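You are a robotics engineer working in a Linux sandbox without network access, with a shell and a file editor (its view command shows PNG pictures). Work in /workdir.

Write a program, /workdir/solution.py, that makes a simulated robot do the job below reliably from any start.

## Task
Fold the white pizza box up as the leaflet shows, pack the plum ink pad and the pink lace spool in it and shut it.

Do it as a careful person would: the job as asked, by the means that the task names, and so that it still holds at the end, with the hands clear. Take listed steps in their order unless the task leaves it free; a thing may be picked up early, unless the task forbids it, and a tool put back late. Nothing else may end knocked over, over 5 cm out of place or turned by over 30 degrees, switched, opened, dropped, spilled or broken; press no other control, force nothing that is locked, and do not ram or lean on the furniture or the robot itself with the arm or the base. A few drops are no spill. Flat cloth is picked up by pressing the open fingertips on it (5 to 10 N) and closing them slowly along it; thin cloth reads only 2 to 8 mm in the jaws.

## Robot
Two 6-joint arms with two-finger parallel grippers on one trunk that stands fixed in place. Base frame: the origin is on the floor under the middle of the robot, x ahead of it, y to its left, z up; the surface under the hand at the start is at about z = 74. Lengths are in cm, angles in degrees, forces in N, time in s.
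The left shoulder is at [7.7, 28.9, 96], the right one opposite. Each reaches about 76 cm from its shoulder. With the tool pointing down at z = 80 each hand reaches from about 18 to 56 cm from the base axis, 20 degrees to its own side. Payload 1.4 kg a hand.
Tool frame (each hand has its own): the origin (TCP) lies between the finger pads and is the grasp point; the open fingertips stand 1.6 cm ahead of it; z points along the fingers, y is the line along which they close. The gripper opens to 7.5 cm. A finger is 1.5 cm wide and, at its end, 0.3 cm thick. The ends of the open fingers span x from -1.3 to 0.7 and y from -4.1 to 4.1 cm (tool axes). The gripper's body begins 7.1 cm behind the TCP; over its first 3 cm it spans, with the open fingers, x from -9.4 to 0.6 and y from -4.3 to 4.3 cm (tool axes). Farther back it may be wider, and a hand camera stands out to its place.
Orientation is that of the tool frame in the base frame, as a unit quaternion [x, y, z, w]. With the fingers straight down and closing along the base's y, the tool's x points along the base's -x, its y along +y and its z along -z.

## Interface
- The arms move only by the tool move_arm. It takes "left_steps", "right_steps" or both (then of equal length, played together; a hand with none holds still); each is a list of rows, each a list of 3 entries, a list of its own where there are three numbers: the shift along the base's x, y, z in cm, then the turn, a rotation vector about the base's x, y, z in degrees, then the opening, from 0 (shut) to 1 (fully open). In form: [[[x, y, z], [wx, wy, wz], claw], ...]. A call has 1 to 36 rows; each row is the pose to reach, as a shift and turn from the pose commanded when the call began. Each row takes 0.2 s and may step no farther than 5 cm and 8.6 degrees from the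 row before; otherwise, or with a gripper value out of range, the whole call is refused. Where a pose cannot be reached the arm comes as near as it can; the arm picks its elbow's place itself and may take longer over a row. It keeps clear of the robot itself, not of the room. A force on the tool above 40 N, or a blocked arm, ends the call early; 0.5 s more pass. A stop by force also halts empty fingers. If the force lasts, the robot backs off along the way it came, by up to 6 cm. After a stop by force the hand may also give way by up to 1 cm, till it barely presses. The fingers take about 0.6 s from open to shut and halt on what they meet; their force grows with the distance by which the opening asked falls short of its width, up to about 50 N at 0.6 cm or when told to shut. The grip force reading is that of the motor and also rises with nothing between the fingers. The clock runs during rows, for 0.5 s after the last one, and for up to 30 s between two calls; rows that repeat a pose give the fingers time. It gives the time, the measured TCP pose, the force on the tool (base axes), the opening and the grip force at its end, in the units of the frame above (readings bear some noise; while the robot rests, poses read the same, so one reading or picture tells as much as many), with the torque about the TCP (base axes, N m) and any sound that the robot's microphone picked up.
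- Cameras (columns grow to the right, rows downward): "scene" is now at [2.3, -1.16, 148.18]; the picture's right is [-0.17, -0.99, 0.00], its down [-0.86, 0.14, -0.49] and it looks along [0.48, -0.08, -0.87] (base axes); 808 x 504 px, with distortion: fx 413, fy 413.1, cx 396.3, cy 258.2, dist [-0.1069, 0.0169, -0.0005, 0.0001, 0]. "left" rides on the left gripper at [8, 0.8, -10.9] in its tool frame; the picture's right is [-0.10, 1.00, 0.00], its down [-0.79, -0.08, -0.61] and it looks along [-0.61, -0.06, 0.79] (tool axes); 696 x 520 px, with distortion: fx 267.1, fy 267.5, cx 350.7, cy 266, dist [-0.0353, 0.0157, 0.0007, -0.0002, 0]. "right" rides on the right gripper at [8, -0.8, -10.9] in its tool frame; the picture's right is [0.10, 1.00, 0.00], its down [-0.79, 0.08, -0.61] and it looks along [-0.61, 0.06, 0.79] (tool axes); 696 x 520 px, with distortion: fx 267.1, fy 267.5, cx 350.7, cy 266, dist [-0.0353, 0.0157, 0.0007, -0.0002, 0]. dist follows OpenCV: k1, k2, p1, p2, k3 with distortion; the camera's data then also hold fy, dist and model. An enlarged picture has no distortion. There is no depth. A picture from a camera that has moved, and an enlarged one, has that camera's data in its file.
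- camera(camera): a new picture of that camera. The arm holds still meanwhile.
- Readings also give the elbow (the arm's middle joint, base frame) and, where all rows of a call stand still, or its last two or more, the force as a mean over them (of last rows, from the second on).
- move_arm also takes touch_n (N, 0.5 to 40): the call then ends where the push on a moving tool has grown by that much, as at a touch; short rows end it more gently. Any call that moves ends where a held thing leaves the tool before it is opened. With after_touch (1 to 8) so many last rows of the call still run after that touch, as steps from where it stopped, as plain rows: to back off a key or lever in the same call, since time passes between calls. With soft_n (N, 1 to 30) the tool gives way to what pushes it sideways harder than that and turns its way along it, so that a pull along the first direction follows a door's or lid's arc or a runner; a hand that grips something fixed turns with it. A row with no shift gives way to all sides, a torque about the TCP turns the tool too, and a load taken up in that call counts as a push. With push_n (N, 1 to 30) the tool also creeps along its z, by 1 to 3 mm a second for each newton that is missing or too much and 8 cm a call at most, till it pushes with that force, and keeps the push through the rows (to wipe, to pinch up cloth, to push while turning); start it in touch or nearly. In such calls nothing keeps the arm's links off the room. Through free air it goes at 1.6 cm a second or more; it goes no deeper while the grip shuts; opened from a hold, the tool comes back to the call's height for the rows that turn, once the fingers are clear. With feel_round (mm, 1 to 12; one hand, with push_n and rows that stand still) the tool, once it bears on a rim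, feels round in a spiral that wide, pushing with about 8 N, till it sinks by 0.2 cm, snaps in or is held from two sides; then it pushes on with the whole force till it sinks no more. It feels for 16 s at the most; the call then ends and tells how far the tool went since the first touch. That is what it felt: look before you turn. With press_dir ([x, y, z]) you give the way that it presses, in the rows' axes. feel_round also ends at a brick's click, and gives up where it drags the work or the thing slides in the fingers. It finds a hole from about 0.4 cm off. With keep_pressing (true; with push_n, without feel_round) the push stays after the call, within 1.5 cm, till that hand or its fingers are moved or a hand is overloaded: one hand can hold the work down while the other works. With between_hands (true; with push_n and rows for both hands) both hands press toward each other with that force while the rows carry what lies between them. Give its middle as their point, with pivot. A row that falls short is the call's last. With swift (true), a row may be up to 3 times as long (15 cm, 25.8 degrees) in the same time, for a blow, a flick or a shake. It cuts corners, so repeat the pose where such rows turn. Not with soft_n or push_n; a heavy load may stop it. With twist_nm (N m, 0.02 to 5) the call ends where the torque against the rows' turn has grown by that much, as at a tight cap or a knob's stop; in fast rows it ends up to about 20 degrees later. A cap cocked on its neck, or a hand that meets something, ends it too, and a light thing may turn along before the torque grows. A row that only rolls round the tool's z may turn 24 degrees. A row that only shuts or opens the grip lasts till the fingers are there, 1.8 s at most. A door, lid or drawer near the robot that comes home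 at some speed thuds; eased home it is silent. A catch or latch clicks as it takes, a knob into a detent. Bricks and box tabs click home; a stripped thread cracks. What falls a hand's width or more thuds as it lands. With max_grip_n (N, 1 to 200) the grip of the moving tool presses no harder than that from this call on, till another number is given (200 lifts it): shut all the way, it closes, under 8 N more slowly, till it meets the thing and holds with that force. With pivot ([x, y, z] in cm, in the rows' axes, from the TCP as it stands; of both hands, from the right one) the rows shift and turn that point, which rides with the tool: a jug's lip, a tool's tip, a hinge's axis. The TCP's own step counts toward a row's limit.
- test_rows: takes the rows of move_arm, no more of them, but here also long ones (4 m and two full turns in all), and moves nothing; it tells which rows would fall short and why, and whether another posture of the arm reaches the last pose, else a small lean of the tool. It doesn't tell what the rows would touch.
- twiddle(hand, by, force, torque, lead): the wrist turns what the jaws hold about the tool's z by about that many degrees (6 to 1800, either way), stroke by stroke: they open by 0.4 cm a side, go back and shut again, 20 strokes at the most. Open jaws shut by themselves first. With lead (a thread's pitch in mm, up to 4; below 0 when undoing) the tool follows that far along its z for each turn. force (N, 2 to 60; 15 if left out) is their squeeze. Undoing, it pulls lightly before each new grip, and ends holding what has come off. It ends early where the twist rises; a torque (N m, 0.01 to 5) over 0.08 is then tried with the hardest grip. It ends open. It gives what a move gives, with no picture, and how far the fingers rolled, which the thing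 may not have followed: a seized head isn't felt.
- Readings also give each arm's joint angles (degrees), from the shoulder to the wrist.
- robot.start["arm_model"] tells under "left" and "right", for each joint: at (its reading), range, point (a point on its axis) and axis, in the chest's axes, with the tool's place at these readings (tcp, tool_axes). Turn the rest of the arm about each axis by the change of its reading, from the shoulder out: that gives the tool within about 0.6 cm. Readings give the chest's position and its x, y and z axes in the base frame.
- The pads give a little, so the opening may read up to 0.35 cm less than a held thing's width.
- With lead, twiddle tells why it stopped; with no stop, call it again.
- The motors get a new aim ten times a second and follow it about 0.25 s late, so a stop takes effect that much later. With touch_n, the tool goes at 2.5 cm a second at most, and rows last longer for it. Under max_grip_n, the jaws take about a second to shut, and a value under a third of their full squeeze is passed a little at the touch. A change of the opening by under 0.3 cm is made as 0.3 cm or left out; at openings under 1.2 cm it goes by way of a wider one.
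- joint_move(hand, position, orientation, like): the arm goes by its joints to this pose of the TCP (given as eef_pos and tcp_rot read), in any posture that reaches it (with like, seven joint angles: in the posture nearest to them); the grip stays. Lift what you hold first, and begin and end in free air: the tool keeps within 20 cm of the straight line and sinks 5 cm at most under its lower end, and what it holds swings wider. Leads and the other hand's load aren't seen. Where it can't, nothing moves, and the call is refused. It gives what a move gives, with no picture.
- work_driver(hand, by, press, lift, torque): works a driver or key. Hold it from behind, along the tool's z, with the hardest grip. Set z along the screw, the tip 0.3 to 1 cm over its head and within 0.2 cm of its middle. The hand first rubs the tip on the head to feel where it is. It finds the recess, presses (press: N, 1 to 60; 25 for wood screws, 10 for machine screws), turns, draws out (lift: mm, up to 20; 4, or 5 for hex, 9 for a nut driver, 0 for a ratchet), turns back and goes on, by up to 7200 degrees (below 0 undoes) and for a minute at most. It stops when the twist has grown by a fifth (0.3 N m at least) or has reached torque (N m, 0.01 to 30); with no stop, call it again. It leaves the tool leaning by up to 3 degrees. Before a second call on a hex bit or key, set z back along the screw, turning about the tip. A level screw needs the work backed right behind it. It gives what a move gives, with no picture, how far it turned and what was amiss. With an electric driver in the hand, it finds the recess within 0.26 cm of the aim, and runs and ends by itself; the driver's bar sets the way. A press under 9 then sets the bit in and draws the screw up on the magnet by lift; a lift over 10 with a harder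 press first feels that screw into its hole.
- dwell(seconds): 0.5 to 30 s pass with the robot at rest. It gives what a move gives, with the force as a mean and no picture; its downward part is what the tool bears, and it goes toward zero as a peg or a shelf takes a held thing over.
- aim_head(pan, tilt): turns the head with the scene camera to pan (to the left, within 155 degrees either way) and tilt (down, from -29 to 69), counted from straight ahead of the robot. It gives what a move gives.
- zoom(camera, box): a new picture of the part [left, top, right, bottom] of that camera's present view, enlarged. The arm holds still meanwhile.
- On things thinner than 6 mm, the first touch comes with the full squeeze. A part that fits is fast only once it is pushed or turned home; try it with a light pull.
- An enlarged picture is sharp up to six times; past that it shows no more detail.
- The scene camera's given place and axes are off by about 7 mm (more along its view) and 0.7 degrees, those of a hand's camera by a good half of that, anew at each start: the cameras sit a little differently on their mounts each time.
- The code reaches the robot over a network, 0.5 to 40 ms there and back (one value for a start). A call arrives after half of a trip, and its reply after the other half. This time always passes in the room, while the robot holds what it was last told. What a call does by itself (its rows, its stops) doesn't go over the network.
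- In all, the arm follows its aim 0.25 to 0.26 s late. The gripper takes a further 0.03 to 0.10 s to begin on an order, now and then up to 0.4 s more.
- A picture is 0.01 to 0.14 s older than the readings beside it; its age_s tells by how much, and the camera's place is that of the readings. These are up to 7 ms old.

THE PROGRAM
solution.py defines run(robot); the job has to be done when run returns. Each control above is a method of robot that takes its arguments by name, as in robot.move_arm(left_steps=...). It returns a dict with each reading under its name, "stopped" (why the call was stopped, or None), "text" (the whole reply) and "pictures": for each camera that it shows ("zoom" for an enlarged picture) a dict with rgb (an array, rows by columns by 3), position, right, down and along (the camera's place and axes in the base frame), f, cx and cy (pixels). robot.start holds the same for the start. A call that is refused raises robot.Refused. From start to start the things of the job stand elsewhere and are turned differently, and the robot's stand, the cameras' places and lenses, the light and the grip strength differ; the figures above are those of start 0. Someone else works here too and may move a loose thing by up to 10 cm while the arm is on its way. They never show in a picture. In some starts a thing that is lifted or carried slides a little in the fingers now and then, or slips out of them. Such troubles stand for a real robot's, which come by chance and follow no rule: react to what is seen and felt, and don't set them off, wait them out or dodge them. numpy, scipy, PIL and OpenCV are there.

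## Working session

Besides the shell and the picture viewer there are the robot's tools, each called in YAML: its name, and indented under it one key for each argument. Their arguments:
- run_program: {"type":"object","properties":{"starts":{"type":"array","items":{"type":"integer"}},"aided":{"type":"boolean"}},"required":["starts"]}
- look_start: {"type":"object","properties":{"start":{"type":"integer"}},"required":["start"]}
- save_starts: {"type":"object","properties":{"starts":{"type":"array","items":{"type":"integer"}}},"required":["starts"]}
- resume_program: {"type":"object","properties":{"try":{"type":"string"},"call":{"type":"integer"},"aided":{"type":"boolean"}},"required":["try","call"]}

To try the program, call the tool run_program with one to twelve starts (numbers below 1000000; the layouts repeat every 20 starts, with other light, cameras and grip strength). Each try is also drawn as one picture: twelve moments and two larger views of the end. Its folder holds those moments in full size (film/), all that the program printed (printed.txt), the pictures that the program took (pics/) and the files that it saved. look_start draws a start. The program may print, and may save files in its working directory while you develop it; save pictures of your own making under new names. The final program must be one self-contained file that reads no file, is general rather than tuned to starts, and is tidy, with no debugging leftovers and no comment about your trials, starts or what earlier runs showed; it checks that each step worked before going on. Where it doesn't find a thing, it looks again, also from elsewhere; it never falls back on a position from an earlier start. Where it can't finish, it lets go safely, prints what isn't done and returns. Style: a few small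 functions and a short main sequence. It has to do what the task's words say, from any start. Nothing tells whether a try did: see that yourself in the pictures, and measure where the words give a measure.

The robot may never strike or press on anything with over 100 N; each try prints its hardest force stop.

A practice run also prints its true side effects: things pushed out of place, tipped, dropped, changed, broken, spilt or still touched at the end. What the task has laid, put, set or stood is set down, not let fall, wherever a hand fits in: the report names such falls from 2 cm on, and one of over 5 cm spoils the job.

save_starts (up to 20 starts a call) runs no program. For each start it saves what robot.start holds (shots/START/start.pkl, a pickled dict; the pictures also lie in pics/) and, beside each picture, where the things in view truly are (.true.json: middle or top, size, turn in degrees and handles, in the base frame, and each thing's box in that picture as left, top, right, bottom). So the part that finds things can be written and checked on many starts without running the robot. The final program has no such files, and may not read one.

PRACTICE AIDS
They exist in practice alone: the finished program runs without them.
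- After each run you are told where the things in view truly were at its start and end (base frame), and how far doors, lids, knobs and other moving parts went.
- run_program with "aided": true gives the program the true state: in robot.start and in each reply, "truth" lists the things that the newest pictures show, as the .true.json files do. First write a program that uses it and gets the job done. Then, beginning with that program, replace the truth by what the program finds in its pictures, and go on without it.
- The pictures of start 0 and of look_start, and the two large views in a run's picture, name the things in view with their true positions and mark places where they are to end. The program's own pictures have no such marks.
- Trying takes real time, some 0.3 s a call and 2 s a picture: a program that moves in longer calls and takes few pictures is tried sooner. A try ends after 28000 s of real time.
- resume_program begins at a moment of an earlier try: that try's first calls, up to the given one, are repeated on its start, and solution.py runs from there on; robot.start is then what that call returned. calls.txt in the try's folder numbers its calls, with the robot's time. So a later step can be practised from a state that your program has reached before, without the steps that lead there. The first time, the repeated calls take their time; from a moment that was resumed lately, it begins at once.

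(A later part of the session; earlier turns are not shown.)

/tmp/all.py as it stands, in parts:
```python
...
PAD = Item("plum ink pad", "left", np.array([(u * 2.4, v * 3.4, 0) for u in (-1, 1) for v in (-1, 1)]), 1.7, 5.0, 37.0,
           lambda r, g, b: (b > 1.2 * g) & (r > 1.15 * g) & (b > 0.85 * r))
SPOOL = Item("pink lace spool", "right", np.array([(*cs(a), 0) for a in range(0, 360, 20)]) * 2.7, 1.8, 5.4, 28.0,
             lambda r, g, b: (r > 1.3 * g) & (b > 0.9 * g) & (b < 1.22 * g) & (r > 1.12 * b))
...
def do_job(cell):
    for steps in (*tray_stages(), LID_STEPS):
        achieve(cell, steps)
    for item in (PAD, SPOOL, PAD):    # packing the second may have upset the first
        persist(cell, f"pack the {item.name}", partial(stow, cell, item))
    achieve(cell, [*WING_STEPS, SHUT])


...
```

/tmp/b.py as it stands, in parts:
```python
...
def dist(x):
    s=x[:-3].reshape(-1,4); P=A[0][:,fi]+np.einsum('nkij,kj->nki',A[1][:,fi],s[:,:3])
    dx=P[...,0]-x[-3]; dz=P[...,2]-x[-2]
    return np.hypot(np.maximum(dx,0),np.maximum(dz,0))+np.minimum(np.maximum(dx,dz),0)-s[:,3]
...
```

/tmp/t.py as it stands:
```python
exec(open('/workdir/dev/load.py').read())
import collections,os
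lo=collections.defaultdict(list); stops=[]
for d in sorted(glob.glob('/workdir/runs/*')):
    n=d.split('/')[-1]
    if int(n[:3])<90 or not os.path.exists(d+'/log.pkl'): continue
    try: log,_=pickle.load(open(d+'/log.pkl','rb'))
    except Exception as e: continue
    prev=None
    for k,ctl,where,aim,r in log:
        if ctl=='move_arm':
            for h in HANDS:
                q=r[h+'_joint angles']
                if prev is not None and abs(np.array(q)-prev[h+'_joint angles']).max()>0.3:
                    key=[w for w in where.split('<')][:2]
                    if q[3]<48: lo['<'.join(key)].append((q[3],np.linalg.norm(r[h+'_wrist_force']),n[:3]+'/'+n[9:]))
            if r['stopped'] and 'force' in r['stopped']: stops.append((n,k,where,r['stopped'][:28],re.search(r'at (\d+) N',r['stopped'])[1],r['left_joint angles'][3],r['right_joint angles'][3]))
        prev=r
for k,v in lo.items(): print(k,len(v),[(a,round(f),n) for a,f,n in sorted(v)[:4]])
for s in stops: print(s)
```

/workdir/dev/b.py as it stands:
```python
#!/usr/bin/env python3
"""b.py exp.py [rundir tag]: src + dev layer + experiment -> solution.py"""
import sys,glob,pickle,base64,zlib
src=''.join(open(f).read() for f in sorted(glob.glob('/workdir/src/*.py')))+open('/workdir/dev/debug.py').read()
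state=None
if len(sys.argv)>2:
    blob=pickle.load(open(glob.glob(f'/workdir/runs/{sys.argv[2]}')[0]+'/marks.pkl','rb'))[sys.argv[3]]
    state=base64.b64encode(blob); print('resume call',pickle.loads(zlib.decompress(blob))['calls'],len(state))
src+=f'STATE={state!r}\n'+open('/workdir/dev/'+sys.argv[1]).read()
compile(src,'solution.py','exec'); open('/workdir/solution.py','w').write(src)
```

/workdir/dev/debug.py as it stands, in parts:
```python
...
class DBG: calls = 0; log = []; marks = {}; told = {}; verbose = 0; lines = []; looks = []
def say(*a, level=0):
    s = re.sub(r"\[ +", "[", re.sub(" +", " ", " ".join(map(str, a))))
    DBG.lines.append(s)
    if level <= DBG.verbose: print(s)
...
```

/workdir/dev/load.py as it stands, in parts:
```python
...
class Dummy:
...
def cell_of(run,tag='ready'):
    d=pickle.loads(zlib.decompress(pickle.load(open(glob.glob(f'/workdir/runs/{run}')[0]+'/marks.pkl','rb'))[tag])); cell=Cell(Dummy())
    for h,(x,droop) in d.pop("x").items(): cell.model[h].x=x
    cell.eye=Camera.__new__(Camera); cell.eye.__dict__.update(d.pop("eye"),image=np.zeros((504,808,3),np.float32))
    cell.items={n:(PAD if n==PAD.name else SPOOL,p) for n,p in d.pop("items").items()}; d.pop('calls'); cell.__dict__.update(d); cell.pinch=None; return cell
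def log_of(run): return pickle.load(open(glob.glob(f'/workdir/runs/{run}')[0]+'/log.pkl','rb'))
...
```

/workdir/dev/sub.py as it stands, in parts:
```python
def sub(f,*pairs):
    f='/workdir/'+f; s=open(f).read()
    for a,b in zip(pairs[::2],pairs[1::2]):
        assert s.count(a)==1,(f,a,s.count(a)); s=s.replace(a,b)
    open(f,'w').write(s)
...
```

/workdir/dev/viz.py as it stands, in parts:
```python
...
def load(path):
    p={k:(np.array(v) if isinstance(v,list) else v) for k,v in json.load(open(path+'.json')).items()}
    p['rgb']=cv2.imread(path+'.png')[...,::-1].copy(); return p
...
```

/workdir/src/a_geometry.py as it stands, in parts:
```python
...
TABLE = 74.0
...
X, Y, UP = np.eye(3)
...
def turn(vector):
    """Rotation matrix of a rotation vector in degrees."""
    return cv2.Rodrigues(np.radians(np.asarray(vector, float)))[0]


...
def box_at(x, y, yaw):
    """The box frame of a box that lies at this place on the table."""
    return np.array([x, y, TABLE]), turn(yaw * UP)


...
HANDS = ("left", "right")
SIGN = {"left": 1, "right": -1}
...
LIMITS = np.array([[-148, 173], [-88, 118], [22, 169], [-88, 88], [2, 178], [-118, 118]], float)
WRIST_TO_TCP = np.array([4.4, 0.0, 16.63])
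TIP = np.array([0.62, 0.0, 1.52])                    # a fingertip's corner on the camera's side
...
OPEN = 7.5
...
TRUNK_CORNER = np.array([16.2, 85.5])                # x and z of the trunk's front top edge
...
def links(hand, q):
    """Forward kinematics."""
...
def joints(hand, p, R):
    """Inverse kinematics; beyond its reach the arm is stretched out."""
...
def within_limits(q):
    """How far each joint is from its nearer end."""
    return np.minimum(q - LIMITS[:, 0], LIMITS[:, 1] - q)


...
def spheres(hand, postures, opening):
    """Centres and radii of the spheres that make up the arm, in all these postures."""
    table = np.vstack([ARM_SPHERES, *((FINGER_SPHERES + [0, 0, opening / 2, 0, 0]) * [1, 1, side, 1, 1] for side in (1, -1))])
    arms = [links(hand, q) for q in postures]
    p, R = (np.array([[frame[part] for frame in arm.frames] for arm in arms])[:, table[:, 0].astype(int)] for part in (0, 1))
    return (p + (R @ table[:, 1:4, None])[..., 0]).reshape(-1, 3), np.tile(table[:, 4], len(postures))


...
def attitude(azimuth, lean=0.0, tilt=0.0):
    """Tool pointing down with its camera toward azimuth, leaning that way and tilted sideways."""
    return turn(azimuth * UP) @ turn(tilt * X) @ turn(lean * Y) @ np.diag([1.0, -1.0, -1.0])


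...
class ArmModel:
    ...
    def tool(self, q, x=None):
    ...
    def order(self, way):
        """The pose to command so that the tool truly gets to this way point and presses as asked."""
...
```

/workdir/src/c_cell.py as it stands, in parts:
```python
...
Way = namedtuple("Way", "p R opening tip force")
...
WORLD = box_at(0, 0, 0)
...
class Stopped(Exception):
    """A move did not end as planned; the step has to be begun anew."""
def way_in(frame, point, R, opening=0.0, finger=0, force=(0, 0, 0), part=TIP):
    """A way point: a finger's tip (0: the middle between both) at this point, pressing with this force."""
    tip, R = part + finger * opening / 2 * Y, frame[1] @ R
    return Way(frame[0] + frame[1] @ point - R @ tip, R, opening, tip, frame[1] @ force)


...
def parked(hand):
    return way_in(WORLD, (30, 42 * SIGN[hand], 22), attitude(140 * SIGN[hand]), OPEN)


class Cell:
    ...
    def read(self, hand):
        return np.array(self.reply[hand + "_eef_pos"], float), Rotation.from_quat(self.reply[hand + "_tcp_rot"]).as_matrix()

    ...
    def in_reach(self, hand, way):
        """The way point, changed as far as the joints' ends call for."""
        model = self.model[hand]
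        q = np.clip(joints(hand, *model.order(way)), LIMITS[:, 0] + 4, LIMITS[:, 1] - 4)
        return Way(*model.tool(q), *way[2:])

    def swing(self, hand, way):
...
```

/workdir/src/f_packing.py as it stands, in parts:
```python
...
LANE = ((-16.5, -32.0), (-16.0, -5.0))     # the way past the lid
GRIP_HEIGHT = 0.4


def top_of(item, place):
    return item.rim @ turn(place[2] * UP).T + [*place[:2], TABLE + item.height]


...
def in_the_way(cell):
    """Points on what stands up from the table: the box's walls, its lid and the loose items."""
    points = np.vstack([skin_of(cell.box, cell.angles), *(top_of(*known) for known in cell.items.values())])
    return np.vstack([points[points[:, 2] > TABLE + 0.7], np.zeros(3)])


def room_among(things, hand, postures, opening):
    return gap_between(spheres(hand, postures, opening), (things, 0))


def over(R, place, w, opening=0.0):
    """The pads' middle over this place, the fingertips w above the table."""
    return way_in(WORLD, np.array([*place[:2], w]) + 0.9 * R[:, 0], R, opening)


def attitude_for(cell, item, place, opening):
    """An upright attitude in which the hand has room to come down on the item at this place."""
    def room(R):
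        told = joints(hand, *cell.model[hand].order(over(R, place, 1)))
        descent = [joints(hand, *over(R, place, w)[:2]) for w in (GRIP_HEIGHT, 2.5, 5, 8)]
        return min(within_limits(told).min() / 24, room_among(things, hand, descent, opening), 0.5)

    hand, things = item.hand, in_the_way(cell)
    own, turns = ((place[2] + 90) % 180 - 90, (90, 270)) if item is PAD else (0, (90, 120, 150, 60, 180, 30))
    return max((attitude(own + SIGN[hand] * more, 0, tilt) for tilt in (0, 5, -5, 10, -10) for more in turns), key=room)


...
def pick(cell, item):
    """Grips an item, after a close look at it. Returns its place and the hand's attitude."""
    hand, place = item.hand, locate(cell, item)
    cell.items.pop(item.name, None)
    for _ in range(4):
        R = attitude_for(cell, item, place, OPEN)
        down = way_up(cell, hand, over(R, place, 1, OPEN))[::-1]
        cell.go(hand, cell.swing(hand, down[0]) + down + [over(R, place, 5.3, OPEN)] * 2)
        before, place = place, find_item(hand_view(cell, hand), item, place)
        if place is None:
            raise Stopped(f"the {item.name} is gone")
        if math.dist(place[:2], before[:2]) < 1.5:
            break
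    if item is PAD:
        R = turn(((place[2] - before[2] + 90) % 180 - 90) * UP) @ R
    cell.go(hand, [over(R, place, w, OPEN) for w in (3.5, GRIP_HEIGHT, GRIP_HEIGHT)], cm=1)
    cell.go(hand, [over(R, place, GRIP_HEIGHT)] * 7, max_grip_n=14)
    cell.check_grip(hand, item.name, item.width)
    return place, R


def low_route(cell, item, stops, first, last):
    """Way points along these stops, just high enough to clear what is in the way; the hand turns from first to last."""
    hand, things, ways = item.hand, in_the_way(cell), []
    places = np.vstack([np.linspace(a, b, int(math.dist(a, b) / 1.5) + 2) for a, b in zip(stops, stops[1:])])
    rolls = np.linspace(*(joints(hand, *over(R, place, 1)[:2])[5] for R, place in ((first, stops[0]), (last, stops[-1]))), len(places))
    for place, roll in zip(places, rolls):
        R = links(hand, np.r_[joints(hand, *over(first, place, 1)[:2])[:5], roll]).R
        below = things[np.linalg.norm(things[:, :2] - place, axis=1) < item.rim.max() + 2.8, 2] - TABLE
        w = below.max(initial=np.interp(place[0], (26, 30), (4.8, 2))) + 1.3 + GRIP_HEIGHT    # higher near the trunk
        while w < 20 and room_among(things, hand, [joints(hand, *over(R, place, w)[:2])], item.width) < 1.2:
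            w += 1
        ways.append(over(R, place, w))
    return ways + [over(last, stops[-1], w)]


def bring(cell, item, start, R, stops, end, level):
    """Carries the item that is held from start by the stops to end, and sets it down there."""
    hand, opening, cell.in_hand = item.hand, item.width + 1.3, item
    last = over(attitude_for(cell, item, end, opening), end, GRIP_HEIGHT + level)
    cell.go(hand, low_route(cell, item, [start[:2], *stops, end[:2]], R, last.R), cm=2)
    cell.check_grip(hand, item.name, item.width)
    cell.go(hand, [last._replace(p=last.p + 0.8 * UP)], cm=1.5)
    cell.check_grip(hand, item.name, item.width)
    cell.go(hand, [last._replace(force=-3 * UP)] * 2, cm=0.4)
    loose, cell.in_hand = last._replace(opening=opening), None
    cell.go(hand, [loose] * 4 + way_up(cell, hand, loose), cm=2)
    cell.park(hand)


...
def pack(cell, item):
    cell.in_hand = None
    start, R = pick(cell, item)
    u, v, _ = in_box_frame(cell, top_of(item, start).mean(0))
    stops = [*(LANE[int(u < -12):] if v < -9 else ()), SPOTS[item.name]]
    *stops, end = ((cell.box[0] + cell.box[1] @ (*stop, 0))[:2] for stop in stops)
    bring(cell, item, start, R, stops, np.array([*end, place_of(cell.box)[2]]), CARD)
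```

```bash
cd /workdir && sed -i 's/int(n\[:3\])<90/int(n[:3])<97/; s/sorted(v)\[:4\]/sorted(v)[:12]/; s/^for s in stops.*//' /tmp/t.py && python3 /tmp/t.py; cat src/d_survey.py
```

```text
calibrate 16 [(17.1, 4, '098/66'), (17.4, 2, '097/33'), (17.6, 3, '124/246'), (21.2, 2, '097/46'), (21.5, 6, '097/46'), (22.2, 5, '097/45'), (23.4, 3, '098/66'), (25.3, 3, '124/246'), (29.9, 4, '097/33'), (30.7, 2, '098/66'), (31.1, 2, '097/45'), (35.9, 2, '098/66')]
lift_edge<crease_side 7 [(33.1, 9, '097/45'), (35.5, 9, '098/66'), (40.9, 11, '098/40'), (41.9, 8, '097/33'), (42.2, 10, '098/52'), (43.2, 0, '098/42'), (43.8, 10, '097/46')]
back_off<withdraw 9 [(27.4, 6, '097/46'), (31.5, 2, '097/45'), (31.5, 9, '124/246'), (32.0, 12, '124/246'), (32.4, 3, '124/246'), (36.2, 5, '097/33'), (41.0, 2, '097/35'), (42.7, 8, '097/46'), (44.0, 5, '097/45')]
bring<pack 27 [(18.4, 3, '097/45'), (21.3, 5, '097/35'), (25.4, 5, '098/40'), (26.2, 4, '098/66'), (26.2, 8, '098/42'), (26.3, 8, '097/46'), (27.7, 7, '098/52'), (31.0, 11, '097/35'), (33.4, 2, '098/66'), (34.6, 10, '097/33'), (37.1, 6, '098/50'), (38.1, 10, '097/45')]
hold_down<crease_side 3 [(43.8, 7, '097/45'), (46.2, 10, '097/45'), (46.3, 8, '098/66')]
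let_go<stop_holding 3 [(46.1, 2, '097/45'), (46.6, 5, '098/66'), (47.5, 2, '097/45')]
fold_ear<upset 4 [(37.0, 10, '097/45'), (37.8, 9, '097/46'), (43.0, 10, '097/45'), (44.1, 9, '097/46')]
pick<pack 11 [(14.4, 20, '124/246'), (14.4, 20, '124/246'), (30.6, 15, '124/246'), (31.4, 3, '124/246'), (31.5, 17, '124/246'), (33.8, 9, '098/66'), (35.4, 5, '098/66'), (37.6, 2, '097/46'), (40.0, 3, '098/66'), (40.1, 8, '124/246'), (47.3, 7, '097/46')]
fold_ear 8 [(34.4, 9, '098/40'), (36.3, 7, '098/66'), (37.7, 3, '124/246'), (38.2, 9, '098/52'), (42.1, 8, '098/66'), (42.2, 10, '098/40'), (44.0, 8, '098/52'), (44.3, 8, '124/246')]
park<withdraw 5 [(10.5, 8, '124/246'), (10.7, 3, '124/246'), (30.5, 16, '124/246'), (31.5, 16, '124/246'), (32.9, 10, '124/246')]


# ---------------------------------------------------------------- getting to know the room and the arms

# Poses of the left hand for looking at the blank: x and y from its middle, height, azimuth, lean, tilt.
VIEWS = ((-6, 8, 13, 170, -5, 0), (-6, 12, 10, 150, 0, 15), (-8, 8, 8, 120, 35, -10), (0, 12, 8, 82, 35, 10), (-2, 8, 11, 82, 0, -45),
         (-10, -8, 9, 82, 35, -20), (2, -10, 8, 82, 30, -10), (-2, -12, 10, 105, 35, 30), (0, 14, 11, 150, 20, 50), (2, 16, 11, 180, 5, 50),
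         (0, 10, 8, 210, 35, 10), (0, 8, 8, 225, 20, -10), (-2, 0, 11, 225, -5, 45), (-8, -10, 8, 220, 5, 0))


def survey(cell):
    """Finds the blank and takes it as the measure of where the head's camera truly is."""
    cell.park(*HANDS)
    for pan, tilt in ((5, 63), (0, 68), (18, 56), (-18, 56)):
        cell.call("aim_head", pan=pan, tilt=tilt)
        cell.eye = Camera(cell.call("camera", camera="scene")["pictures"]["scene"])
        fit, cell.white, place = find_blank(cell.eye, cell.hidden(cell.eye))
        if fit > 0.55:
            break
    else:
        return False
    cell.box = box_at(*place)
    map_table(cell)
    cell.look()
    cam, _, _ = fit_flat(cell.picture(corners(cell.box, {})), cell.box[0], cell.box, (8, 4, 2, 2), 0.8, 0.8)
    cell.eye = cell.eye.at(cam.p, cam.R)
    map_table(cell)
    return True


def map_table(cell):
    """Maps the tall white things that stand beyond the blank, and where the table is bare."""
    outline = (FACES @ cell.box[1].T + cell.box[0] - GRID[0, 0])[..., 1::-1] / CELL
    blank = cv2.dilate(fill(np.zeros(GRID.shape[:2], np.uint8), outline, 1), np.ones((5, 5))) > 0
    cell.white = np.percentile(cell.eye.from_above(cell.eye.whiteness())[blank], 65)
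    white = cell.eye.from_above(cell.evidence(cell.eye))
    red, green, _ = cell.eye.from_above(cell.eye.image).transpose(2, 0, 1) + 1
    redness, x = red / green, GRID[..., 0]
    beyond = (x > cell.box[0][0] + 8) & ~blank & (white > 0) & (redness < np.median(redness[blank]) + 0.07)
    solid = cv2.morphologyEx(cv2.morphologyEx(beyond.astype(np.uint8), cv2.MORPH_CLOSE, np.ones((3, 3))), cv2.MORPH_OPEN, np.ones((17, 17)))
    _, labels = cv2.connectedComponents(solid)
    tall = solid * np.isin(labels, labels[x > 75])    # what is tall hides the table far behind it
    cell.obstacles = cv2.morphologyEx(tall, cv2.MORPH_CLOSE, np.ones((1, 31)))
    cell.distances = CELL * (cv2.distanceTransform(1 - cell.obstacles, cv2.DIST_L2, 5) - cv2.distanceTransform(cell.obstacles, cv2.DIST_L2, 5))
    wood = (white < 0) & (redness < np.median(redness[white < 0]) + 0.08)
    cell.bare = CELL * cv2.distanceTransform(cv2.medianBlur((wood | blank).astype(np.uint8), 3), cv2.DIST_L2, 5)
    on_table = np.median(cell.bare[:, abs(GRID[0, :, 1]) < 25], axis=1) > 2
    cell.table_edge = min(corners(cell.box, {})[:, 0].min(), x[on_table, 0].min(initial=99) - 2)


def sight_of_blank(cell, hand, cam, read, reaches):
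    """What a picture from the hand tells of its camera's true place; None if the blank's rim is not found."""
    model, q = cell.model[hand], joints(hand, *read)
    centre = model.tool(q)[0]
    seen, firmness, hits = fit_flat(model.camera(cam, read), centre, cell.box, reaches, reaches[0] / 12, reaches[0] / 6)
    spread = np.linalg.inv(firmness + 1e-3 * np.eye(6)) + np.diag(np.repeat([0.08, 0.12], 3) ** 2)
    return (cam, read, q, seen, centre, np.linalg.cholesky(np.linalg.inv(spread)).T) if hits > 40 else None


def calibrate(cell, hand):
    """Learns how far the arm's readings are off by looking at the flat blank from several sides."""
    model, s = cell.model[hand], SIGN[hand]
    middle = np.array([np.clip(cell.box[0][0], 37, 44), cell.box[0][1] / 2 - 3 + 3 * (s > 0), 0])
    pictures, fingertips, sights = [], [], []
    for x, y, w, azimuth, lean, tilt in VIEWS:
        way = way_in(WORLD, middle + (x, s * y, w), attitude(s * azimuth, lean, s * tilt), OPEN)
        with suppress(Stopped):
            cell.go(hand, cell.swing(hand, way) + [way] * 2, cm=4.5, deg=8.4)
        cam, read = Camera(cell.call("camera", camera=hand)["pictures"][hand]), cell.read(hand)
        pictures.append((cam, read))
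        tips = finger_corners(cam, read, cell.width(hand))
        fingertips += [(cam, read, *tips)] if tips else []
        sights += filter(None, [sight_of_blank(cell, hand, cam, read, (50, 30, 16, 8, 4, 2)[min(2 * len(sights), 2):])])
        model.learn(fingertips, sights)
    cell.park(hand)
    sights = list(filter(None, (sight_of_blank(cell, hand, cam, read, (8, 4, 2)) for cam, read in pictures)))
    misfit = model.learn(fingertips, sights)
    return cell.look() < 0.3 and len(sights) > len(VIEWS) // 2 and np.median(abs(misfit)) < 1.5
```

```bash
cd /workdir && cat dev/sub.py && python3 - <<'E'
exec(open('/workdir/dev/sub.py').read())
sub('src/a_geometry.py','''WRIST_TO_TCP =''','''BENT = 42                                            # with the elbow straighter, its friction reads as a great force
WRIST_TO_TCP =''')
sub('src/c_cell.py','''        """The way point, changed as far as the joints' ends call for."""
        model = self.model[hand]
        q = np.clip(joints(hand, *model.order(way)), LIMITS[:, 0] + 4, LIMITS[:, 1] - 4)
        return Way(*model.tool(q), *way[2:])
''','''        """The way point with the fingers pointed outward till the elbow is well bent, and clear of the joints' ends."""
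        model = self.model[hand]
        for _ in range(15):
            q = joints(hand, *model.order(way))
            if q[2] > BENT and q[3] < LIMITS[3, 1] - 4:
                break
            way = way._replace(R=turn(-3 * links(hand, q).axes[1]) @ way.R)
        return Way(*model.tool(np.clip(q, LIMITS[:, 0] + 4, LIMITS[:, 1] - 4)), *way[2:])
''')
sub('src/f_packing.py','''np.array([*place[:2], w]) + 0.9 * R[:, 0], R, opening)''','''(*place[:2] + 0.9 * R[:2, 0], w), R, opening)''',
'''def attitude_for(cell, item, place, opening):
    """An upright attitude in which the hand has room to come down on the item at this place."""
    def room(R):
        told = joints(hand, *cell.model[hand].order(over(R, place, 1)))
        descent = [joints(hand, *over(R, place, w)[:2]) for w in (GRIP_HEIGHT, 2.5, 5, 8)]
        return min(within_limits(told).min() / 24, room_among(things, hand, descent, opening), 0.5)

    hand, things = item.hand, in_the_way(cell)
    own, turns = ((place[2] + 90) % 180 - 90, (90, 270)) if item is PAD else (0, (90, 120, 150, 60, 180, 30))
    return max((attitude(own + SIGN[hand] * more, 0, tilt) for tilt in (0, 5, -5, 10, -10) for more in turns), key=room)
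''','''def attitude_for(cell, item, place, opening, leans=(0, 12, 24)):
    """An attitude, as upright as may be, in which the hand has reach and room to come down on the item at this place."""
    def reach(R):
        told = joints(hand, *cell.model[hand].order(over(R, place, LOOK_HEIGHT)))
        return min(*within_limits(told), told[2] - BENT + 10)

    def merit(R):
        descent = [joints(hand, *over(R, place, w)[:2]) for w in (GRIP_HEIGHT, 2.5, 5, 8)]
        return min(reach(R) / 24, room_among(things, hand, descent, opening), 0.5) - abs(R[2, :2]) @ (0.2, 0.35)

    hand, things = item.hand, in_the_way(cell)
    own, turns = ((place[2] + 90) % 180 - 90, (90, 270)) if item is PAD else (0, (90, 120, 150, 60, 180, 30))
    options = [attitude(own + SIGN[hand] * more, lean, tilt) for lean in leans for tilt in (0, 5, -5, 10, -10) for more in turns]
    if max(map(reach, options)) <= 0:
        raise Stopped(f"the hand does not reach the {item.name}'s place")
    return max((R for R in options if reach(R) > 0), key=merit)
''',
'GRIP_HEIGHT = 0.4\n','GRIP_HEIGHT, LOOK_HEIGHT = 0.4, 5.3\n',
'[over(R, place, 5.3, OPEN)] * 2','[over(R, place, LOOK_HEIGHT, OPEN)] * 2',
'''    hand, things, ways = item.hand, in_the_way(cell), []
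''','''    def roll_at(R, place):
        return joints(hand, *over(R, place, 1)[:2])[5]

    hand, things, ways = item.hand, in_the_way(cell), []
''',
'''    rolls = np.linspace(*(joints(hand, *over(R, place, 1)[:2])[5] for R, place in ((first, stops[0]), (last, stops[-1]))), len(places))
    for place, roll in zip(places, rolls):
        R = links(hand, np.r_[joints(hand, *over(first, place, 1)[:2])[:5], roll]).R
''','''    for place, roll in zip(places, np.linspace(roll_at(first, stops[0]), roll_at(last, stops[-1]), len(places))):
        R = turn(SIGN[hand] * (roll - roll_at(first, place)) * UP) @ first
''',
'''    return ways + [over(last, stops[-1], w)]''','''    return [cell.in_reach(hand, way) for way in (*ways, over(last, stops[-1], w))]''',
'''    last = over(attitude_for(cell, item, end, opening), end, GRIP_HEIGHT + level)
''','''    lean = math.degrees(math.atan2(-R[2, 0], -R[2, 2]))    # kept, so that the item stays level
    last = over(attitude_for(cell, item, end, opening, [lean]), end, GRIP_HEIGHT + level)
''')
sub('src/d_survey.py','''        way = way_in(WORLD, middle + (x, s * y, w), attitude(s * azimuth, lean, s * tilt), OPEN)
''','''        way = cell.in_reach(hand, way_in(WORLD, middle + (x, s * y, w), attitude(s * azimuth, lean, s * tilt), OPEN))
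''')
E
cat > dev/farsim.py <<'E'
"""offline: pack items from a grid of places; report elbow, joint margins, room and item clearance along the rows"""
exec(open('/workdir/dev/load.py').read())
import builtins
class Sim(Cell):
    def call(s,*a,**k): return s.reply
    def check_grip(s,*a): pass
    def play(s,rows,options):
        import traceback
        for row in rows:
            for h,(p,R,o) in row.items():
                q=joints(h,p,R); s.rec.append((h,q,o,s.in_hand,math.dist(links(h,q).p,p))); s.aim[h]=(p,R)
        return []
def trial(base,item,place):
    global locate,find_item,hand_view
    c=Sim(Dummy()); c.__dict__.update(base.__dict__); c.aim={h:c.model[h].order(parked(h)) for h in HANDS}; c.rec=[]; c.items={}; c.unsure=set(); c.in_hand=None
    place=np.array(place,float)
    locate=lambda *a:place; find_item=lambda *a:place; hand_view=lambda *a:None
    got={}
    _b=bring
    def b(cell,item,start,R,stops,end,level):
        got['n']=len(c.rec); got['R']=R; _b(cell,item,start,R,stops,end,level)
    globals()['bring']=b
    try: pack(c,item)
    except Stopped as e: return str(e)
    finally: globals()['bring']=_b
    h=item.hand; things=in_the_way(c); Q=np.array([r[1] for r in c.rec]); tq=[joints(h,*c.model[h].tool(q)) for q in Q]
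    room=[room_among(things,h,[q],r[2] or item.width) for q,r in zip(tq,c.rec)]
    trunk=[]
    for q,r in zip(Q,c.rec):
        ce,ra=spheres(h,[q],r[2] or item.width); be=ce[:,::2]-TRUNK_CORNER; trunk.append((np.hypot(*np.maximum(be,0).T)+np.minimum(be.max(1),0)-ra).min())
    # the item in the hand
    p0,R0=c.model[h].tool(Q[got['n']-1]); pts=top_of(item,place); pts=np.vstack([pts,pts-item.height*UP]); rel=(pts-p0)@R0
    gap=9; held=[i for i,r in enumerate(c.rec) if r[3]]
    for i in held:
        p,R=c.model[h].tool(Q[i]); w=p+rel@R.T; gap=min(gap,cdist(w,things).min())
    # free fingers against the item before the grip
    own=np.vstack([top_of(item,place),top_of(item,place).mean(0)]); pre=min(room_among(own,h,[q],OPEN) for q in tq[:got['n']-14])
    R=got['R']; lean=math.degrees(math.atan2(-R[2,0],-R[2,2])); tilt=math.degrees(math.asin(R[2,1]))
    low=w[len(w)//2:,2]-TABLE
    return f"lean {lean:.0f} tilt {tilt:.0f} elbow {Q[:,2].min():.0f} lim {min(within_limits(q).min() for q in Q):.0f} short {max(r[4] for r in c.rec):.1f} room {min(room):.1f} trunk {min(trunk):.1f} gap {gap:.1f} pre {pre:.1f} end {low.min():.1f}..{low.max():.1f} rows {len(Q)}"
if __name__=='__main__':
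    base=cell_of('124_start246','fold the flap in'); base.box=box_at(47.9,5,16.6); base.angles.update(back=42,lid=0)
    for pl in ((58.6,42.5,-26),(58.6,42.5,0),(58.6,42.5,20),(61,31,0),(62,31,-30),(64,40,30),(66,40,-45),(66,35,0),(52,29,33),(45,43,0),(56,52,-10),(36,45,20)): print('pad',pl,trial(base,PAD,pl))
    for pl in ((52,-30.6,0),(54,-41,0),(60,-40,0),(64,-45,0),(50,-50,0),(58,-55,0),(68,-35,0),(36,-40,0)): print('spool',pl,trial(base,SPOOL,pl))
    base.box=box_at(39,6,0)
    for pl in ((58,42.5,-26),(52,29,33),(45,43,0),(32,43,20),(28,43,-30)): print('pad',pl,trial(base,PAD,pl))
    for pl in ((52,-34,0),(60,-40,0),(32,-50,0),(30,-40,0),(36,-35,0)): print('spool',pl,trial(base,SPOOL,pl))
E
python3 dev/farsim.py
```

```text
def sub(f,*pairs):
    f='/workdir/'+f; s=open(f).read()
    for a,b in zip(pairs[::2],pairs[1::2]):
        assert s.count(a)==1,(f,a,s.count(a)); s=s.replace(a,b)
    open(f,'w').write(s)
def fn(f,name,text):
    """replace a top-level function or a method by name"""
    import re
    f='/workdir/'+f; s=open(f).read(); m=re.search(r'^( *)def '+name+r'\(',s,re.M); assert m,name
    e=re.search(r'\n\n+(?= {0,%d}\S)|\n*\Z'%len(m[1]),s[m.start():]); 
    open(f,'w').write(s[:m.start()]+text.strip('\n')+s[m.start()+e.start():])
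pad (58.6, 42.5, -26) lean 12 tilt 0 elbow 50 lim 18 short 0.0 room 1.1 trunk 14.5 gap 1.3 pre 4.5 end -0.1..0.1 rows 91
pad (58.6, 42.5, 0) lean -0 tilt 0 elbow 51 lim 17 short 0.0 room 1.1 trunk 14.5 gap 1.3 pre 4.7 end -0.0..0.0 rows 96
pad (58.6, 42.5, 20) lean -0 tilt 0 elbow 45 lim 18 short 0.0 room 1.1 trunk 14.5 gap 1.3 pre 4.0 end -0.0..0.0 rows 96
pad (61, 31, 0) lean -0 tilt -5 elbow 44 lim 18 short 0.0 room 1.1 trunk 14.5 gap 1.3 pre 4.6 end -0.2..0.2 rows 111
pad (62, 31, -30) lean -0 tilt -10 elbow 42 lim 18 short 0.0 room 1.1 trunk 14.5 gap 1.1 pre 4.3 end -0.4..0.4 rows 91
pad (64, 40, 30) lean -0 tilt -10 elbow 43 lim 14 short 0.0 room 1.1 trunk 14.5 gap 1.1 pre 4.5 end -0.4..0.4 rows 125
pad (66, 40, -45) lean 24 tilt -5 elbow 45 lim 18 short 0.0 room 1.2 trunk 14.5 gap 1.3 pre 4.3 end -0.3..0.2 rows 91
pad (66, 35, 0) lean -0 tilt 10 elbow 35 lim 13 short 0.0 room 1.1 trunk 14.5 gap 1.3 pre 4.1 end -0.5..0.4 rows 97
pad (52, 29, 33) lean -0 tilt 0 elbow 53 lim 18 short 0.0 room 1.1 trunk 14.5 gap 1.3 pre 4.8 end -0.0..0.0 rows 83
pad (45, 43, 0) lean -0 tilt 0 elbow 53 lim 12 short 0.0 room 1.1 trunk 14.5 gap 1.3 pre 4.8 end -0.0..0.0 rows 85
pad (56, 52, -10) lean 12 tilt 0 elbow 44 lim 18 short 0.0 room 1.1 trunk 14.5 gap 1.3 pre 4.1 end -0.1..0.1 rows 98
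pad (36, 45, 20) lean -0 tilt 0 elbow 53 lim 18 short 0.0 room 1.1 trunk 11.5 gap 1.3 pre 4.8 end -0.0..0.0 rows 89
spool (52, -30.6, 0) lean -0 tilt 0 elbow 43 lim 9 short 0.0 room 0.5 trunk 7.2 gap 1.2 pre 3.7 end -0.1..-0.0 rows 113
spool (54, -41, 0) lean -0 tilt 0 elbow 43 lim 9 short 0.0 room 0.5 trunk 7.0 gap 1.2 pre 3.7 end -0.1..-0.0 rows 119
spool (60, -40, 0) lean -0 tilt -10 elbow 43 lim 9 short 0.0 room 0.5 trunk 6.0 gap 1.2 pre 3.0 end -0.5..0.4 rows 122
spool (64, -45, 0) lean 24 tilt -10 elbow 33 lim 10 short 0.0 room 0.9 trunk 9.7 gap 0.9 pre 3.2 end -0.5..0.4 rows 128
spool (50, -50, 0) lean -0 tilt 0 elbow 43 lim 9 short 0.0 room 0.5 trunk 7.6 gap 1.2 pre 3.7 end -0.1..-0.0 rows 127
spool (58, -55, 0) lean 24 tilt -5 elbow 45 lim 10 short 0.0 room 0.9 trunk 9.6 gap 0.9 pre 3.5 end -0.3..0.2 rows 128
spool (68, -35, 0) the hand does not reach the pink lace spool's place
spool (36, -40, 0) lean -0 tilt 0 elbow 43 lim 9 short 0.0 room 0.5 trunk 6.9 gap 1.2 pre 3.7 end -0.1..-0.0 rows 102
pad (58, 42.5, -26) lean -0 tilt -5 elbow 45 lim 18 short 0.0 room 1.1 trunk 14.5 gap 1.3 pre 4.0 end -0.1..0.3 rows 94
pad (52, 29, 33) lean -0 tilt 0 elbow 75 lim 18 short 0.0 room 1.1 trunk 14.5 gap 1.3 pre 4.8 end 0.0..0.1 rows 82
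pad (45, 43, 0) lean -0 tilt 0 elbow 88 lim 12 short 0.0 room 1.1 trunk 14.5 gap 1.3 pre 4.8 end 0.0..0.1 rows 83
pad (32, 43, 20) lean -0 tilt 0 elbow 88 lim 18 short 0.0 room 1.1 trunk 7.5 gap 1.3 pre 4.8 end 0.0..0.1 rows 83
pad (28, 43, -30) lean -0 tilt 0 elbow 87 lim 18 short 0.0 room 1.1 trunk 2.8 gap 1.3 pre 4.8 end 0.0..0.1 rows 103
spool (52, -34, 0) lean -0 tilt 0 elbow 54 lim 7 short 0.0 room 0.9 trunk 0.3 gap 1.1 pre 3.7 end -0.0..0.0 rows 124
spool (60, -40, 0) lean -0 tilt -10 elbow 48 lim 7 short 0.0 room 0.9 trunk -0.6 gap 1.1 pre 3.0 end -0.5..0.5 rows 132
spool (32, -50, 0) lean -0 tilt 0 elbow 54 lim 7 short 0.0 room 0.9 trunk 0.4 gap 1.3 pre 3.7 end -0.0..0.0 rows 116
spool (30, -40, 0) lean -0 tilt 0 elbow 54 lim 7 short 0.0 room 0.9 trunk -0.1 gap 1.1 pre 3.7 end -0.0..0.0 rows 106
spool (36, -35, 0) lean -0 tilt 0 elbow 54 lim 7 short 0.0 room 0.9 trunk 0.1 gap 1.1 pre 3.7 end -0.0..0.0 rows 109
```

```bash
cd /workdir && python3 - <<'E'
exec(open('/workdir/dev/sub.py').read())
sub('src/f_packing.py','''        R = turn(SIGN[hand] * (roll - roll_at(first, place)) * UP) @ first
''','''        R = turn(SIGN[hand] * (roll - roll_at(last, place)) * UP) @ last
''','''    return [cell.in_reach(hand, way) for way in (*ways, over(last, stops[-1], w))]''','''    return [cell.in_reach(hand, way) for way in (ways[0]._replace(R=first), *ways)]''')
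E
python3 dev/farsim.py; cat > dev/x9.py <<'E'
def experiment(cell):
    DBG.verbose = 1
    DBG.until = "pack the pink"
    _af = attitude_for
    def af(cell, item, place, opening, leans=LEANS):
        R = _af(cell, item, place, opening, leans)
        say("att", item.name[:4], np.round(place, 1), f"lean {math.degrees(math.atan2(-R[2, 0], -R[2, 2])):.0f} tilt {math.degrees(math.asin(R[2, 1])):.0f} az {math.degrees(math.atan2(R[1, 0], R[0, 0])):.0f}")
        return R
    globals()["attitude_for"] = af
    do_job(cell)
LEANS = (0, 12, 24)
E
python3 dev/b.py x9.py 124_start246 "fold the flap in"
```

```text
pad (58.6, 42.5, -26) lean 12 tilt 0 elbow 50 lim 18 short 0.0 room 1.1 trunk 14.5 gap 1.3 pre 4.5 end -0.1..0.1 rows 91
pad (58.6, 42.5, 0) lean -0 tilt 0 elbow 51 lim 17 short 0.0 room 1.1 trunk 14.5 gap 1.3 pre 4.7 end -0.0..0.0 rows 96
pad (58.6, 42.5, 20) lean -0 tilt 0 elbow 45 lim 18 short 0.0 room 1.1 trunk 14.5 gap 1.3 pre 4.0 end -0.0..0.0 rows 96
pad (61, 31, 0) lean -0 tilt -5 elbow 42 lim 18 short 0.0 room 1.1 trunk 14.5 gap 1.1 pre 4.6 end -0.2..0.2 rows 111
pad (62, 31, -30) lean -0 tilt -10 elbow 42 lim 18 short 0.0 room 1.1 trunk 14.5 gap 0.9 pre 4.3 end -0.4..0.4 rows 92
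pad (64, 40, 30) lean -0 tilt -10 elbow 42 lim 14 short 0.0 room 1.1 trunk 14.5 gap 0.9 pre 4.5 end -0.4..0.4 rows 125
pad (66, 40, -45) lean 24 tilt -5 elbow 45 lim 18 short 0.0 room 1.2 trunk 14.5 gap 1.1 pre 4.3 end -0.3..0.2 rows 91
pad (66, 35, 0) lean -0 tilt 10 elbow 35 lim 13 short 0.0 room 1.1 trunk 14.5 gap 0.9 pre 4.1 end -0.5..0.4 rows 96
pad (52, 29, 33) lean -0 tilt 0 elbow 53 lim 18 short 0.0 room 1.1 trunk 14.5 gap 1.3 pre 4.8 end -0.0..0.0 rows 83
pad (45, 43, 0) lean -0 tilt 0 elbow 53 lim 12 short 0.0 room 1.1 trunk 14.5 gap 1.3 pre 4.8 end -0.0..0.0 rows 85
pad (56, 52, -10) lean 12 tilt 0 elbow 44 lim 18 short 0.0 room 1.1 trunk 14.5 gap 1.3 pre 4.1 end -0.1..0.1 rows 98
pad (36, 45, 20) lean -0 tilt 0 elbow 53 lim 18 short 0.0 room 1.1 trunk 11.5 gap 1.3 pre 4.8 end -0.0..0.0 rows 89
spool (52, -30.6, 0) lean -0 tilt 0 elbow 43 lim 9 short 0.0 room 0.5 trunk 7.1 gap 1.2 pre 3.7 end -0.1..-0.0 rows 113
spool (54, -41, 0) lean -0 tilt 0 elbow 43 lim 9 short 0.0 room 0.5 trunk 6.9 gap 1.2 pre 3.7 end -0.1..-0.0 rows 119
spool (60, -40, 0) lean -0 tilt -10 elbow 43 lim 9 short 0.0 room 0.5 trunk 7.0 gap 1.0 pre 3.0 end -0.5..0.4 rows 122
spool (64, -45, 0) lean 24 tilt -10 elbow 33 lim 10 short 0.0 room 0.9 trunk 10.6 gap 0.9 pre 3.2 end -0.5..0.4 rows 127
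spool (50, -50, 0) lean -0 tilt 0 elbow 43 lim 9 short 0.0 room 0.5 trunk 7.2 gap 1.2 pre 3.7 end -0.1..-0.0 rows 127
spool (58, -55, 0) lean 24 tilt -5 elbow 45 lim 10 short 0.0 room 0.9 trunk 9.6 gap 0.9 pre 3.5 end -0.3..0.2 rows 128
spool (68, -35, 0) the hand does not reach the pink lace spool's place
spool (36, -40, 0) lean -0 tilt 0 elbow 43 lim 9 short 0.0 room 0.5 trunk 6.8 gap 1.2 pre 3.7 end -0.1..-0.0 rows 102
pad (58, 42.5, -26) lean -0 tilt -5 elbow 43 lim 18 short 0.0 room 1.1 trunk 14.5 gap 1.1 pre 4.0 end -0.1..0.3 rows 94
pad (52, 29, 33) lean -0 tilt 0 elbow 75 lim 18 short 0.0 room 1.1 trunk 14.5 gap 1.3 pre 4.8 end 0.0..0.1 rows 82
pad (45, 43, 0) lean -0 tilt 0 elbow 88 lim 12 short 0.0 room 1.1 trunk 14.5 gap 1.3 pre 4.8 end 0.0..0.1 rows 83
pad (32, 43, 20) lean -0 tilt 0 elbow 88 lim 18 short 0.0 room 1.1 trunk 7.5 gap 1.3 pre 4.8 end 0.0..0.1 rows 83
pad (28, 43, -30) lean -0 tilt 0 elbow 88 lim 18 short 0.0 room 1.1 trunk 2.8 gap 1.3 pre 4.8 end 0.0..0.1 rows 103
spool (52, -34, 0) lean -0 tilt 0 elbow 54 lim 7 short 0.0 room 0.9 trunk 0.3 gap 1.1 pre 3.7 end -0.0..0.0 rows 124
spool (60, -40, 0) lean -0 tilt -10 elbow 48 lim 7 short 0.0 room 0.9 trunk 0.3 gap 1.0 pre 3.0 end -0.5..0.5 rows 131
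spool (32, -50, 0) lean -0 tilt 0 elbow 54 lim 7 short 0.0 room 0.9 trunk 0.2 gap 1.3 pre 3.7 end -0.0..0.0 rows 116
spool (30, -40, 0) lean -0 tilt 0 elbow 54 lim 7 short 0.0 room 0.9 trunk -0.1 gap 1.1 pre 3.7 end -0.0..0.0 rows 106
spool (36, -35, 0) lean -0 tilt 0 elbow 54 lim 7 short 0.0 room 0.9 trunk 0.1 gap 1.1 pre 3.7 end -0.0..0.0 rows 109
resume call 392 108780
```

resume_program:
  try: "124_start246"
  call: 392
  aided: true

```text
start 246: the program ran to its end; ended at 1088 s after 33 calls; force stops 0; side effects: none; picture: runs/125_start246/film.png
truly, at the start (base frame, cm): white pizza box middle [51.1, 12.4, 74.1], turned -169.0 degrees; plum ink pad middle [57.1, 42.5, 74.8], turned -116.0 degrees; white pizza box inside top [51.2, 12.2, 74.3], turned -169.0 degrees; pink lace spool middle [50.6, -30.6, 74.9], turned -113.0 degrees; white pizza box right front ear middle [38.3, 20.5, 74.1], turned to -0.0 degrees (shut 90.0, open 0.0); white pizza box right side middle [40.3, 10.2, 74.1], turned to 0.0 degrees (shut 90.0, open 0.0); white pizza box front wall middle [49.1, 22.5, 74.1], turned to -0.0 degrees (shut 90.0, open 0.0); white pizza box wall top middle [48.6, 25.2, 74.1], turned to -0.0 degrees (shut 90.0, open 0.0); white pizza box inner wall middle [48.1, 27.8, 74.1], turned to 0.0 degrees (shut 90.0, open 0.0); white pizza box right back ear middle [42.3, 0.1, 74.1], turned to 0.0 degrees (shut 90.0, open 0.0); white pizza box back wall middle [53.2, 2.2, 74.1], turned to -0.0 degrees (shut 90.0, open 0.0); white pizza box left front ear middle [59.9, 24.8, 74.1], turned to -0.0 degrees (shut 90.0, open 0.0); white pizza box left side middle [62.0, 14.5, 74.1], turned to 0.0 degrees (shut 90.0, open 0.0);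 white pizza box right lid wing middle [45.3, -9.6, 74.1], turned to 0.0 degrees (shut 90.0, open 0.0); white pizza box left back ear middle [64.0, 4.5, 74.1], turned to 0.0 degrees (shut 90.0, open 0.0); white pizza box lid middle [55.1, -7.4, 74.1], turned to 0.0 degrees (shut 90.0, open 0.0)
truly, at the end (base frame, cm): white pizza box middle [46.4, 4.8, 74.1], turned -163.0 degrees; plum ink pad middle [48.2, 7.7, 75.1], turned 107.0 degrees; white pizza box inside top [46.4, 4.7, 74.3], turned -163.0 degrees; pink lace spool middle [45.1, 0.5, 75.2], turned -83.0 degrees; white pizza box right lid wing middle [43.2, -12.8, 83.9], turned to 92.9 degrees (shut 90.0, open 0.0); white pizza box lid flap middle [52.7, -16.3, 89.1], turned to 60.8 degrees (shut 90.0, open 0.0); white pizza box wall top middle [44.2, 12.1, 79.0], turned to 87.5 degrees (shut 90.0, open 0.0); white pizza box front wall middle [44.1, 12.5, 76.6], turned to 89.4 degrees (shut 90.0, open 0.0); white pizza box inner wall middle [44.3, 11.8, 76.6], turned to 91.6 degrees (shut 90.0, open 0.0); white pizza box lid middle [51.2, -11.5, 82.3], turned to 0.1 degrees (shut 90.0, open 0.0)
truly, parts that move: white pizza box right front ear turns from 90 (shut) to 0 (open) degrees: -0 at the start, -51 to 152.5 on the way, 89.6 at the end; white pizza box right side turns from 90 (shut) to 0 (open) degrees: 0 at the start, 0 to 152.4 on the way, 90.8 at the end; white pizza box front wall turns from 90 (shut) to 0 (open) degrees: -0 at the start, -1.2 to 91.4 on the way, 89.4 at the end; white pizza box wall top turns from 90 (shut) to 0 (open) degrees: -0 at the start, -0.1 to 90.6 on the way, 87.5 at the end; white pizza box inner wall turns from 90 (shut) to 0 (open) degrees: 0 at the start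, 0 to 109.9 on the way, 91.6 at the end; white pizza box right back ear turns from 90 (shut) to 0 (open) degrees: 0 at the start, -51 to 151.7 on the way, 89.2 at the end; white pizza box back wall turns from 90 (shut) to 0 (open) degrees: -0 at the start, -1.4 to 90.6 on the way, 41.7 at the end; white pizza box left front ear turns from 90 (shut) to 0 (open) degrees: -0 at the start, -73.1 to 152.8 on the way, 89.6 at the end
#395 look [47.8 4.9 16.2] [1.4 0.1 -0.8] fit 1.00 back=42/42 lid=1/0
#398 look [47.8 4.9 16.2] [1.4 0.1 -0.8] fit 1.00
att plum [58.6 42.5 -27.4] lean 12 tilt 0 az -117
att plum [49.7 7.7 16.2] lean 12 tilt 0 az 106
#409 look [47.8 5. 16.4] [1.4 0.2 -0.6] fit 1.00 back=40 lid=2/0
== pack the plum ink pad #392-410
MARK pack the plum ink pad 410
#411 look [47.8 5. 16.4] [1.4 0.2 -0.6] fit 1.00 back=40 lid=2/0
att pink [51.9 -30.4 -47.8] lean -0 tilt 0 az -90
att pink [46.4 0.6 16.4] lean -0 tilt 0 az -60
#424 look [47.8 5. 16.4] [1.4 0.2 -0.6] fit 1.00 back=40 lid=2/0
== pack the pink lace spool #410-425
MARK pack the pink lace spool 425
ENDED: 
calls 425 real 91s
```

```bash
cd /workdir && cat > dev/packlog.py <<'E'
import sys
exec(open('/workdir/dev/load.py').read())
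log,_=log_of(sys.argv[1]+'*')
for n,ctl,where,aim,r in log:
    if ctl!='move_arm' or 'pack' not in where and 'put_aside' not in where: continue
    t=r.get('truth') or []; t=t['things'] if isinstance(t,dict) else t
    h='left' if 'L' and r['left_eef_pos'][2]<92 or abs(r['left_eef_pos'][1]-42)>2 else 'right'
    it=[(x['centre'],x.get('tilt')) for x in t if ('pad' if h=='left' else 'spool') in x['name']]
    print(n,where[:12],h[0],np.round(r[h+'_eef_pos'],1),'elbow',r[h+'_joint angles'][3],'F',round(np.linalg.norm(r[h+'_wrist_force'])),r[h+'_width'],*it)
E
python3 dev/packlog.py 125; sed -i 's/^LEANS = .*/LEANS = (24,)/; s/DBG.until = "pack the pink"/DBG.until = None/' dev/x9.py; python3 dev/b.py x9.py 124_start246 "fold the flap in"
```

```text
400 pick<pack<st l [56.8 42.5 81.8] elbow 54.9 F 2 7.49 ([57.1, 42.5, 74.8], 0)
402 pick<pack<st l [57.2 42.6 76.9] elbow 56.6 F 1 7.49 ([57.1, 42.5, 74.8], 0)
403 pick<pack<st l [57.1 42.7 76.7] elbow 57.1 F 5 4.95 ([57.1, 42.6, 74.9], 0)
404 bring<pack<s l [48.3  6.5 83. ] elbow 74.3 F 7 4.95 ([48.4, 7.6, 80.7], 3)
405 bring<pack<s l [48.2  6.5 77.9] elbow 78.6 F 1 4.95 ([48.3, 7.6, 75.7], 3)
406 bring<pack<s l [48.   6.6 77.2] elbow 79.3 F 9 4.95 ([48.2, 7.7, 75.1], 0)
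407 bring<pack<s l [48.2  6.6 83.8] elbow 73.1 F 3 6.24 ([48.2, 7.7, 75.1], 0)
408 park<bring<p r [ 29.5 -41.3  97.8] elbow 100.7 F 1 7.49 ([50.6, -30.6, 74.9], 0)
414 pick<pack<st r [ 50.6 -30.9  81. ] elbow 72.1 F 2 7.49 ([50.6, -30.6, 74.9], 0)
416 pick<pack<st r [ 50.5 -30.9  76.1] elbow 75.9 F 2 7.49 ([50.6, -30.6, 74.9], 0)
417 pick<pack<st r [ 50.5 -30.9  76.1] elbow 75.9 F 4 5.31 ([50.5, -30.6, 74.9], 0)
418 bring<pack<s r [37.1 -3.7 82.2] elbow 85.8 F 4 5.31 ([36.7, -2.6, 80.9], 1)
419 bring<pack<s r [45.3 -0.5 82. ] elbow 49.9 F 9 5.31 ([45.0, 0.6, 80.7], 3)
420 bring<pack<s r [45.4 -0.4 77.2] elbow 46.5 F 4 5.31 ([45.1, 0.5, 75.7], 1)
421 bring<pack<s r [45.4 -0.4 76.5] elbow 47.1 F 8 5.31 ([45.1, 0.5, 75.2], 0)
422 bring<pack<s r [45.5 -0.6 92. ] elbow 44.5 F 9 6.7 ([45.1, 0.5, 75.2], 0)
423 park<bring<p r [ 29.6 -41.1  97.8] elbow 100.4 F 2 7.49 ([45.1, 0.5, 75.2], 0)
resume call 392 108780
```

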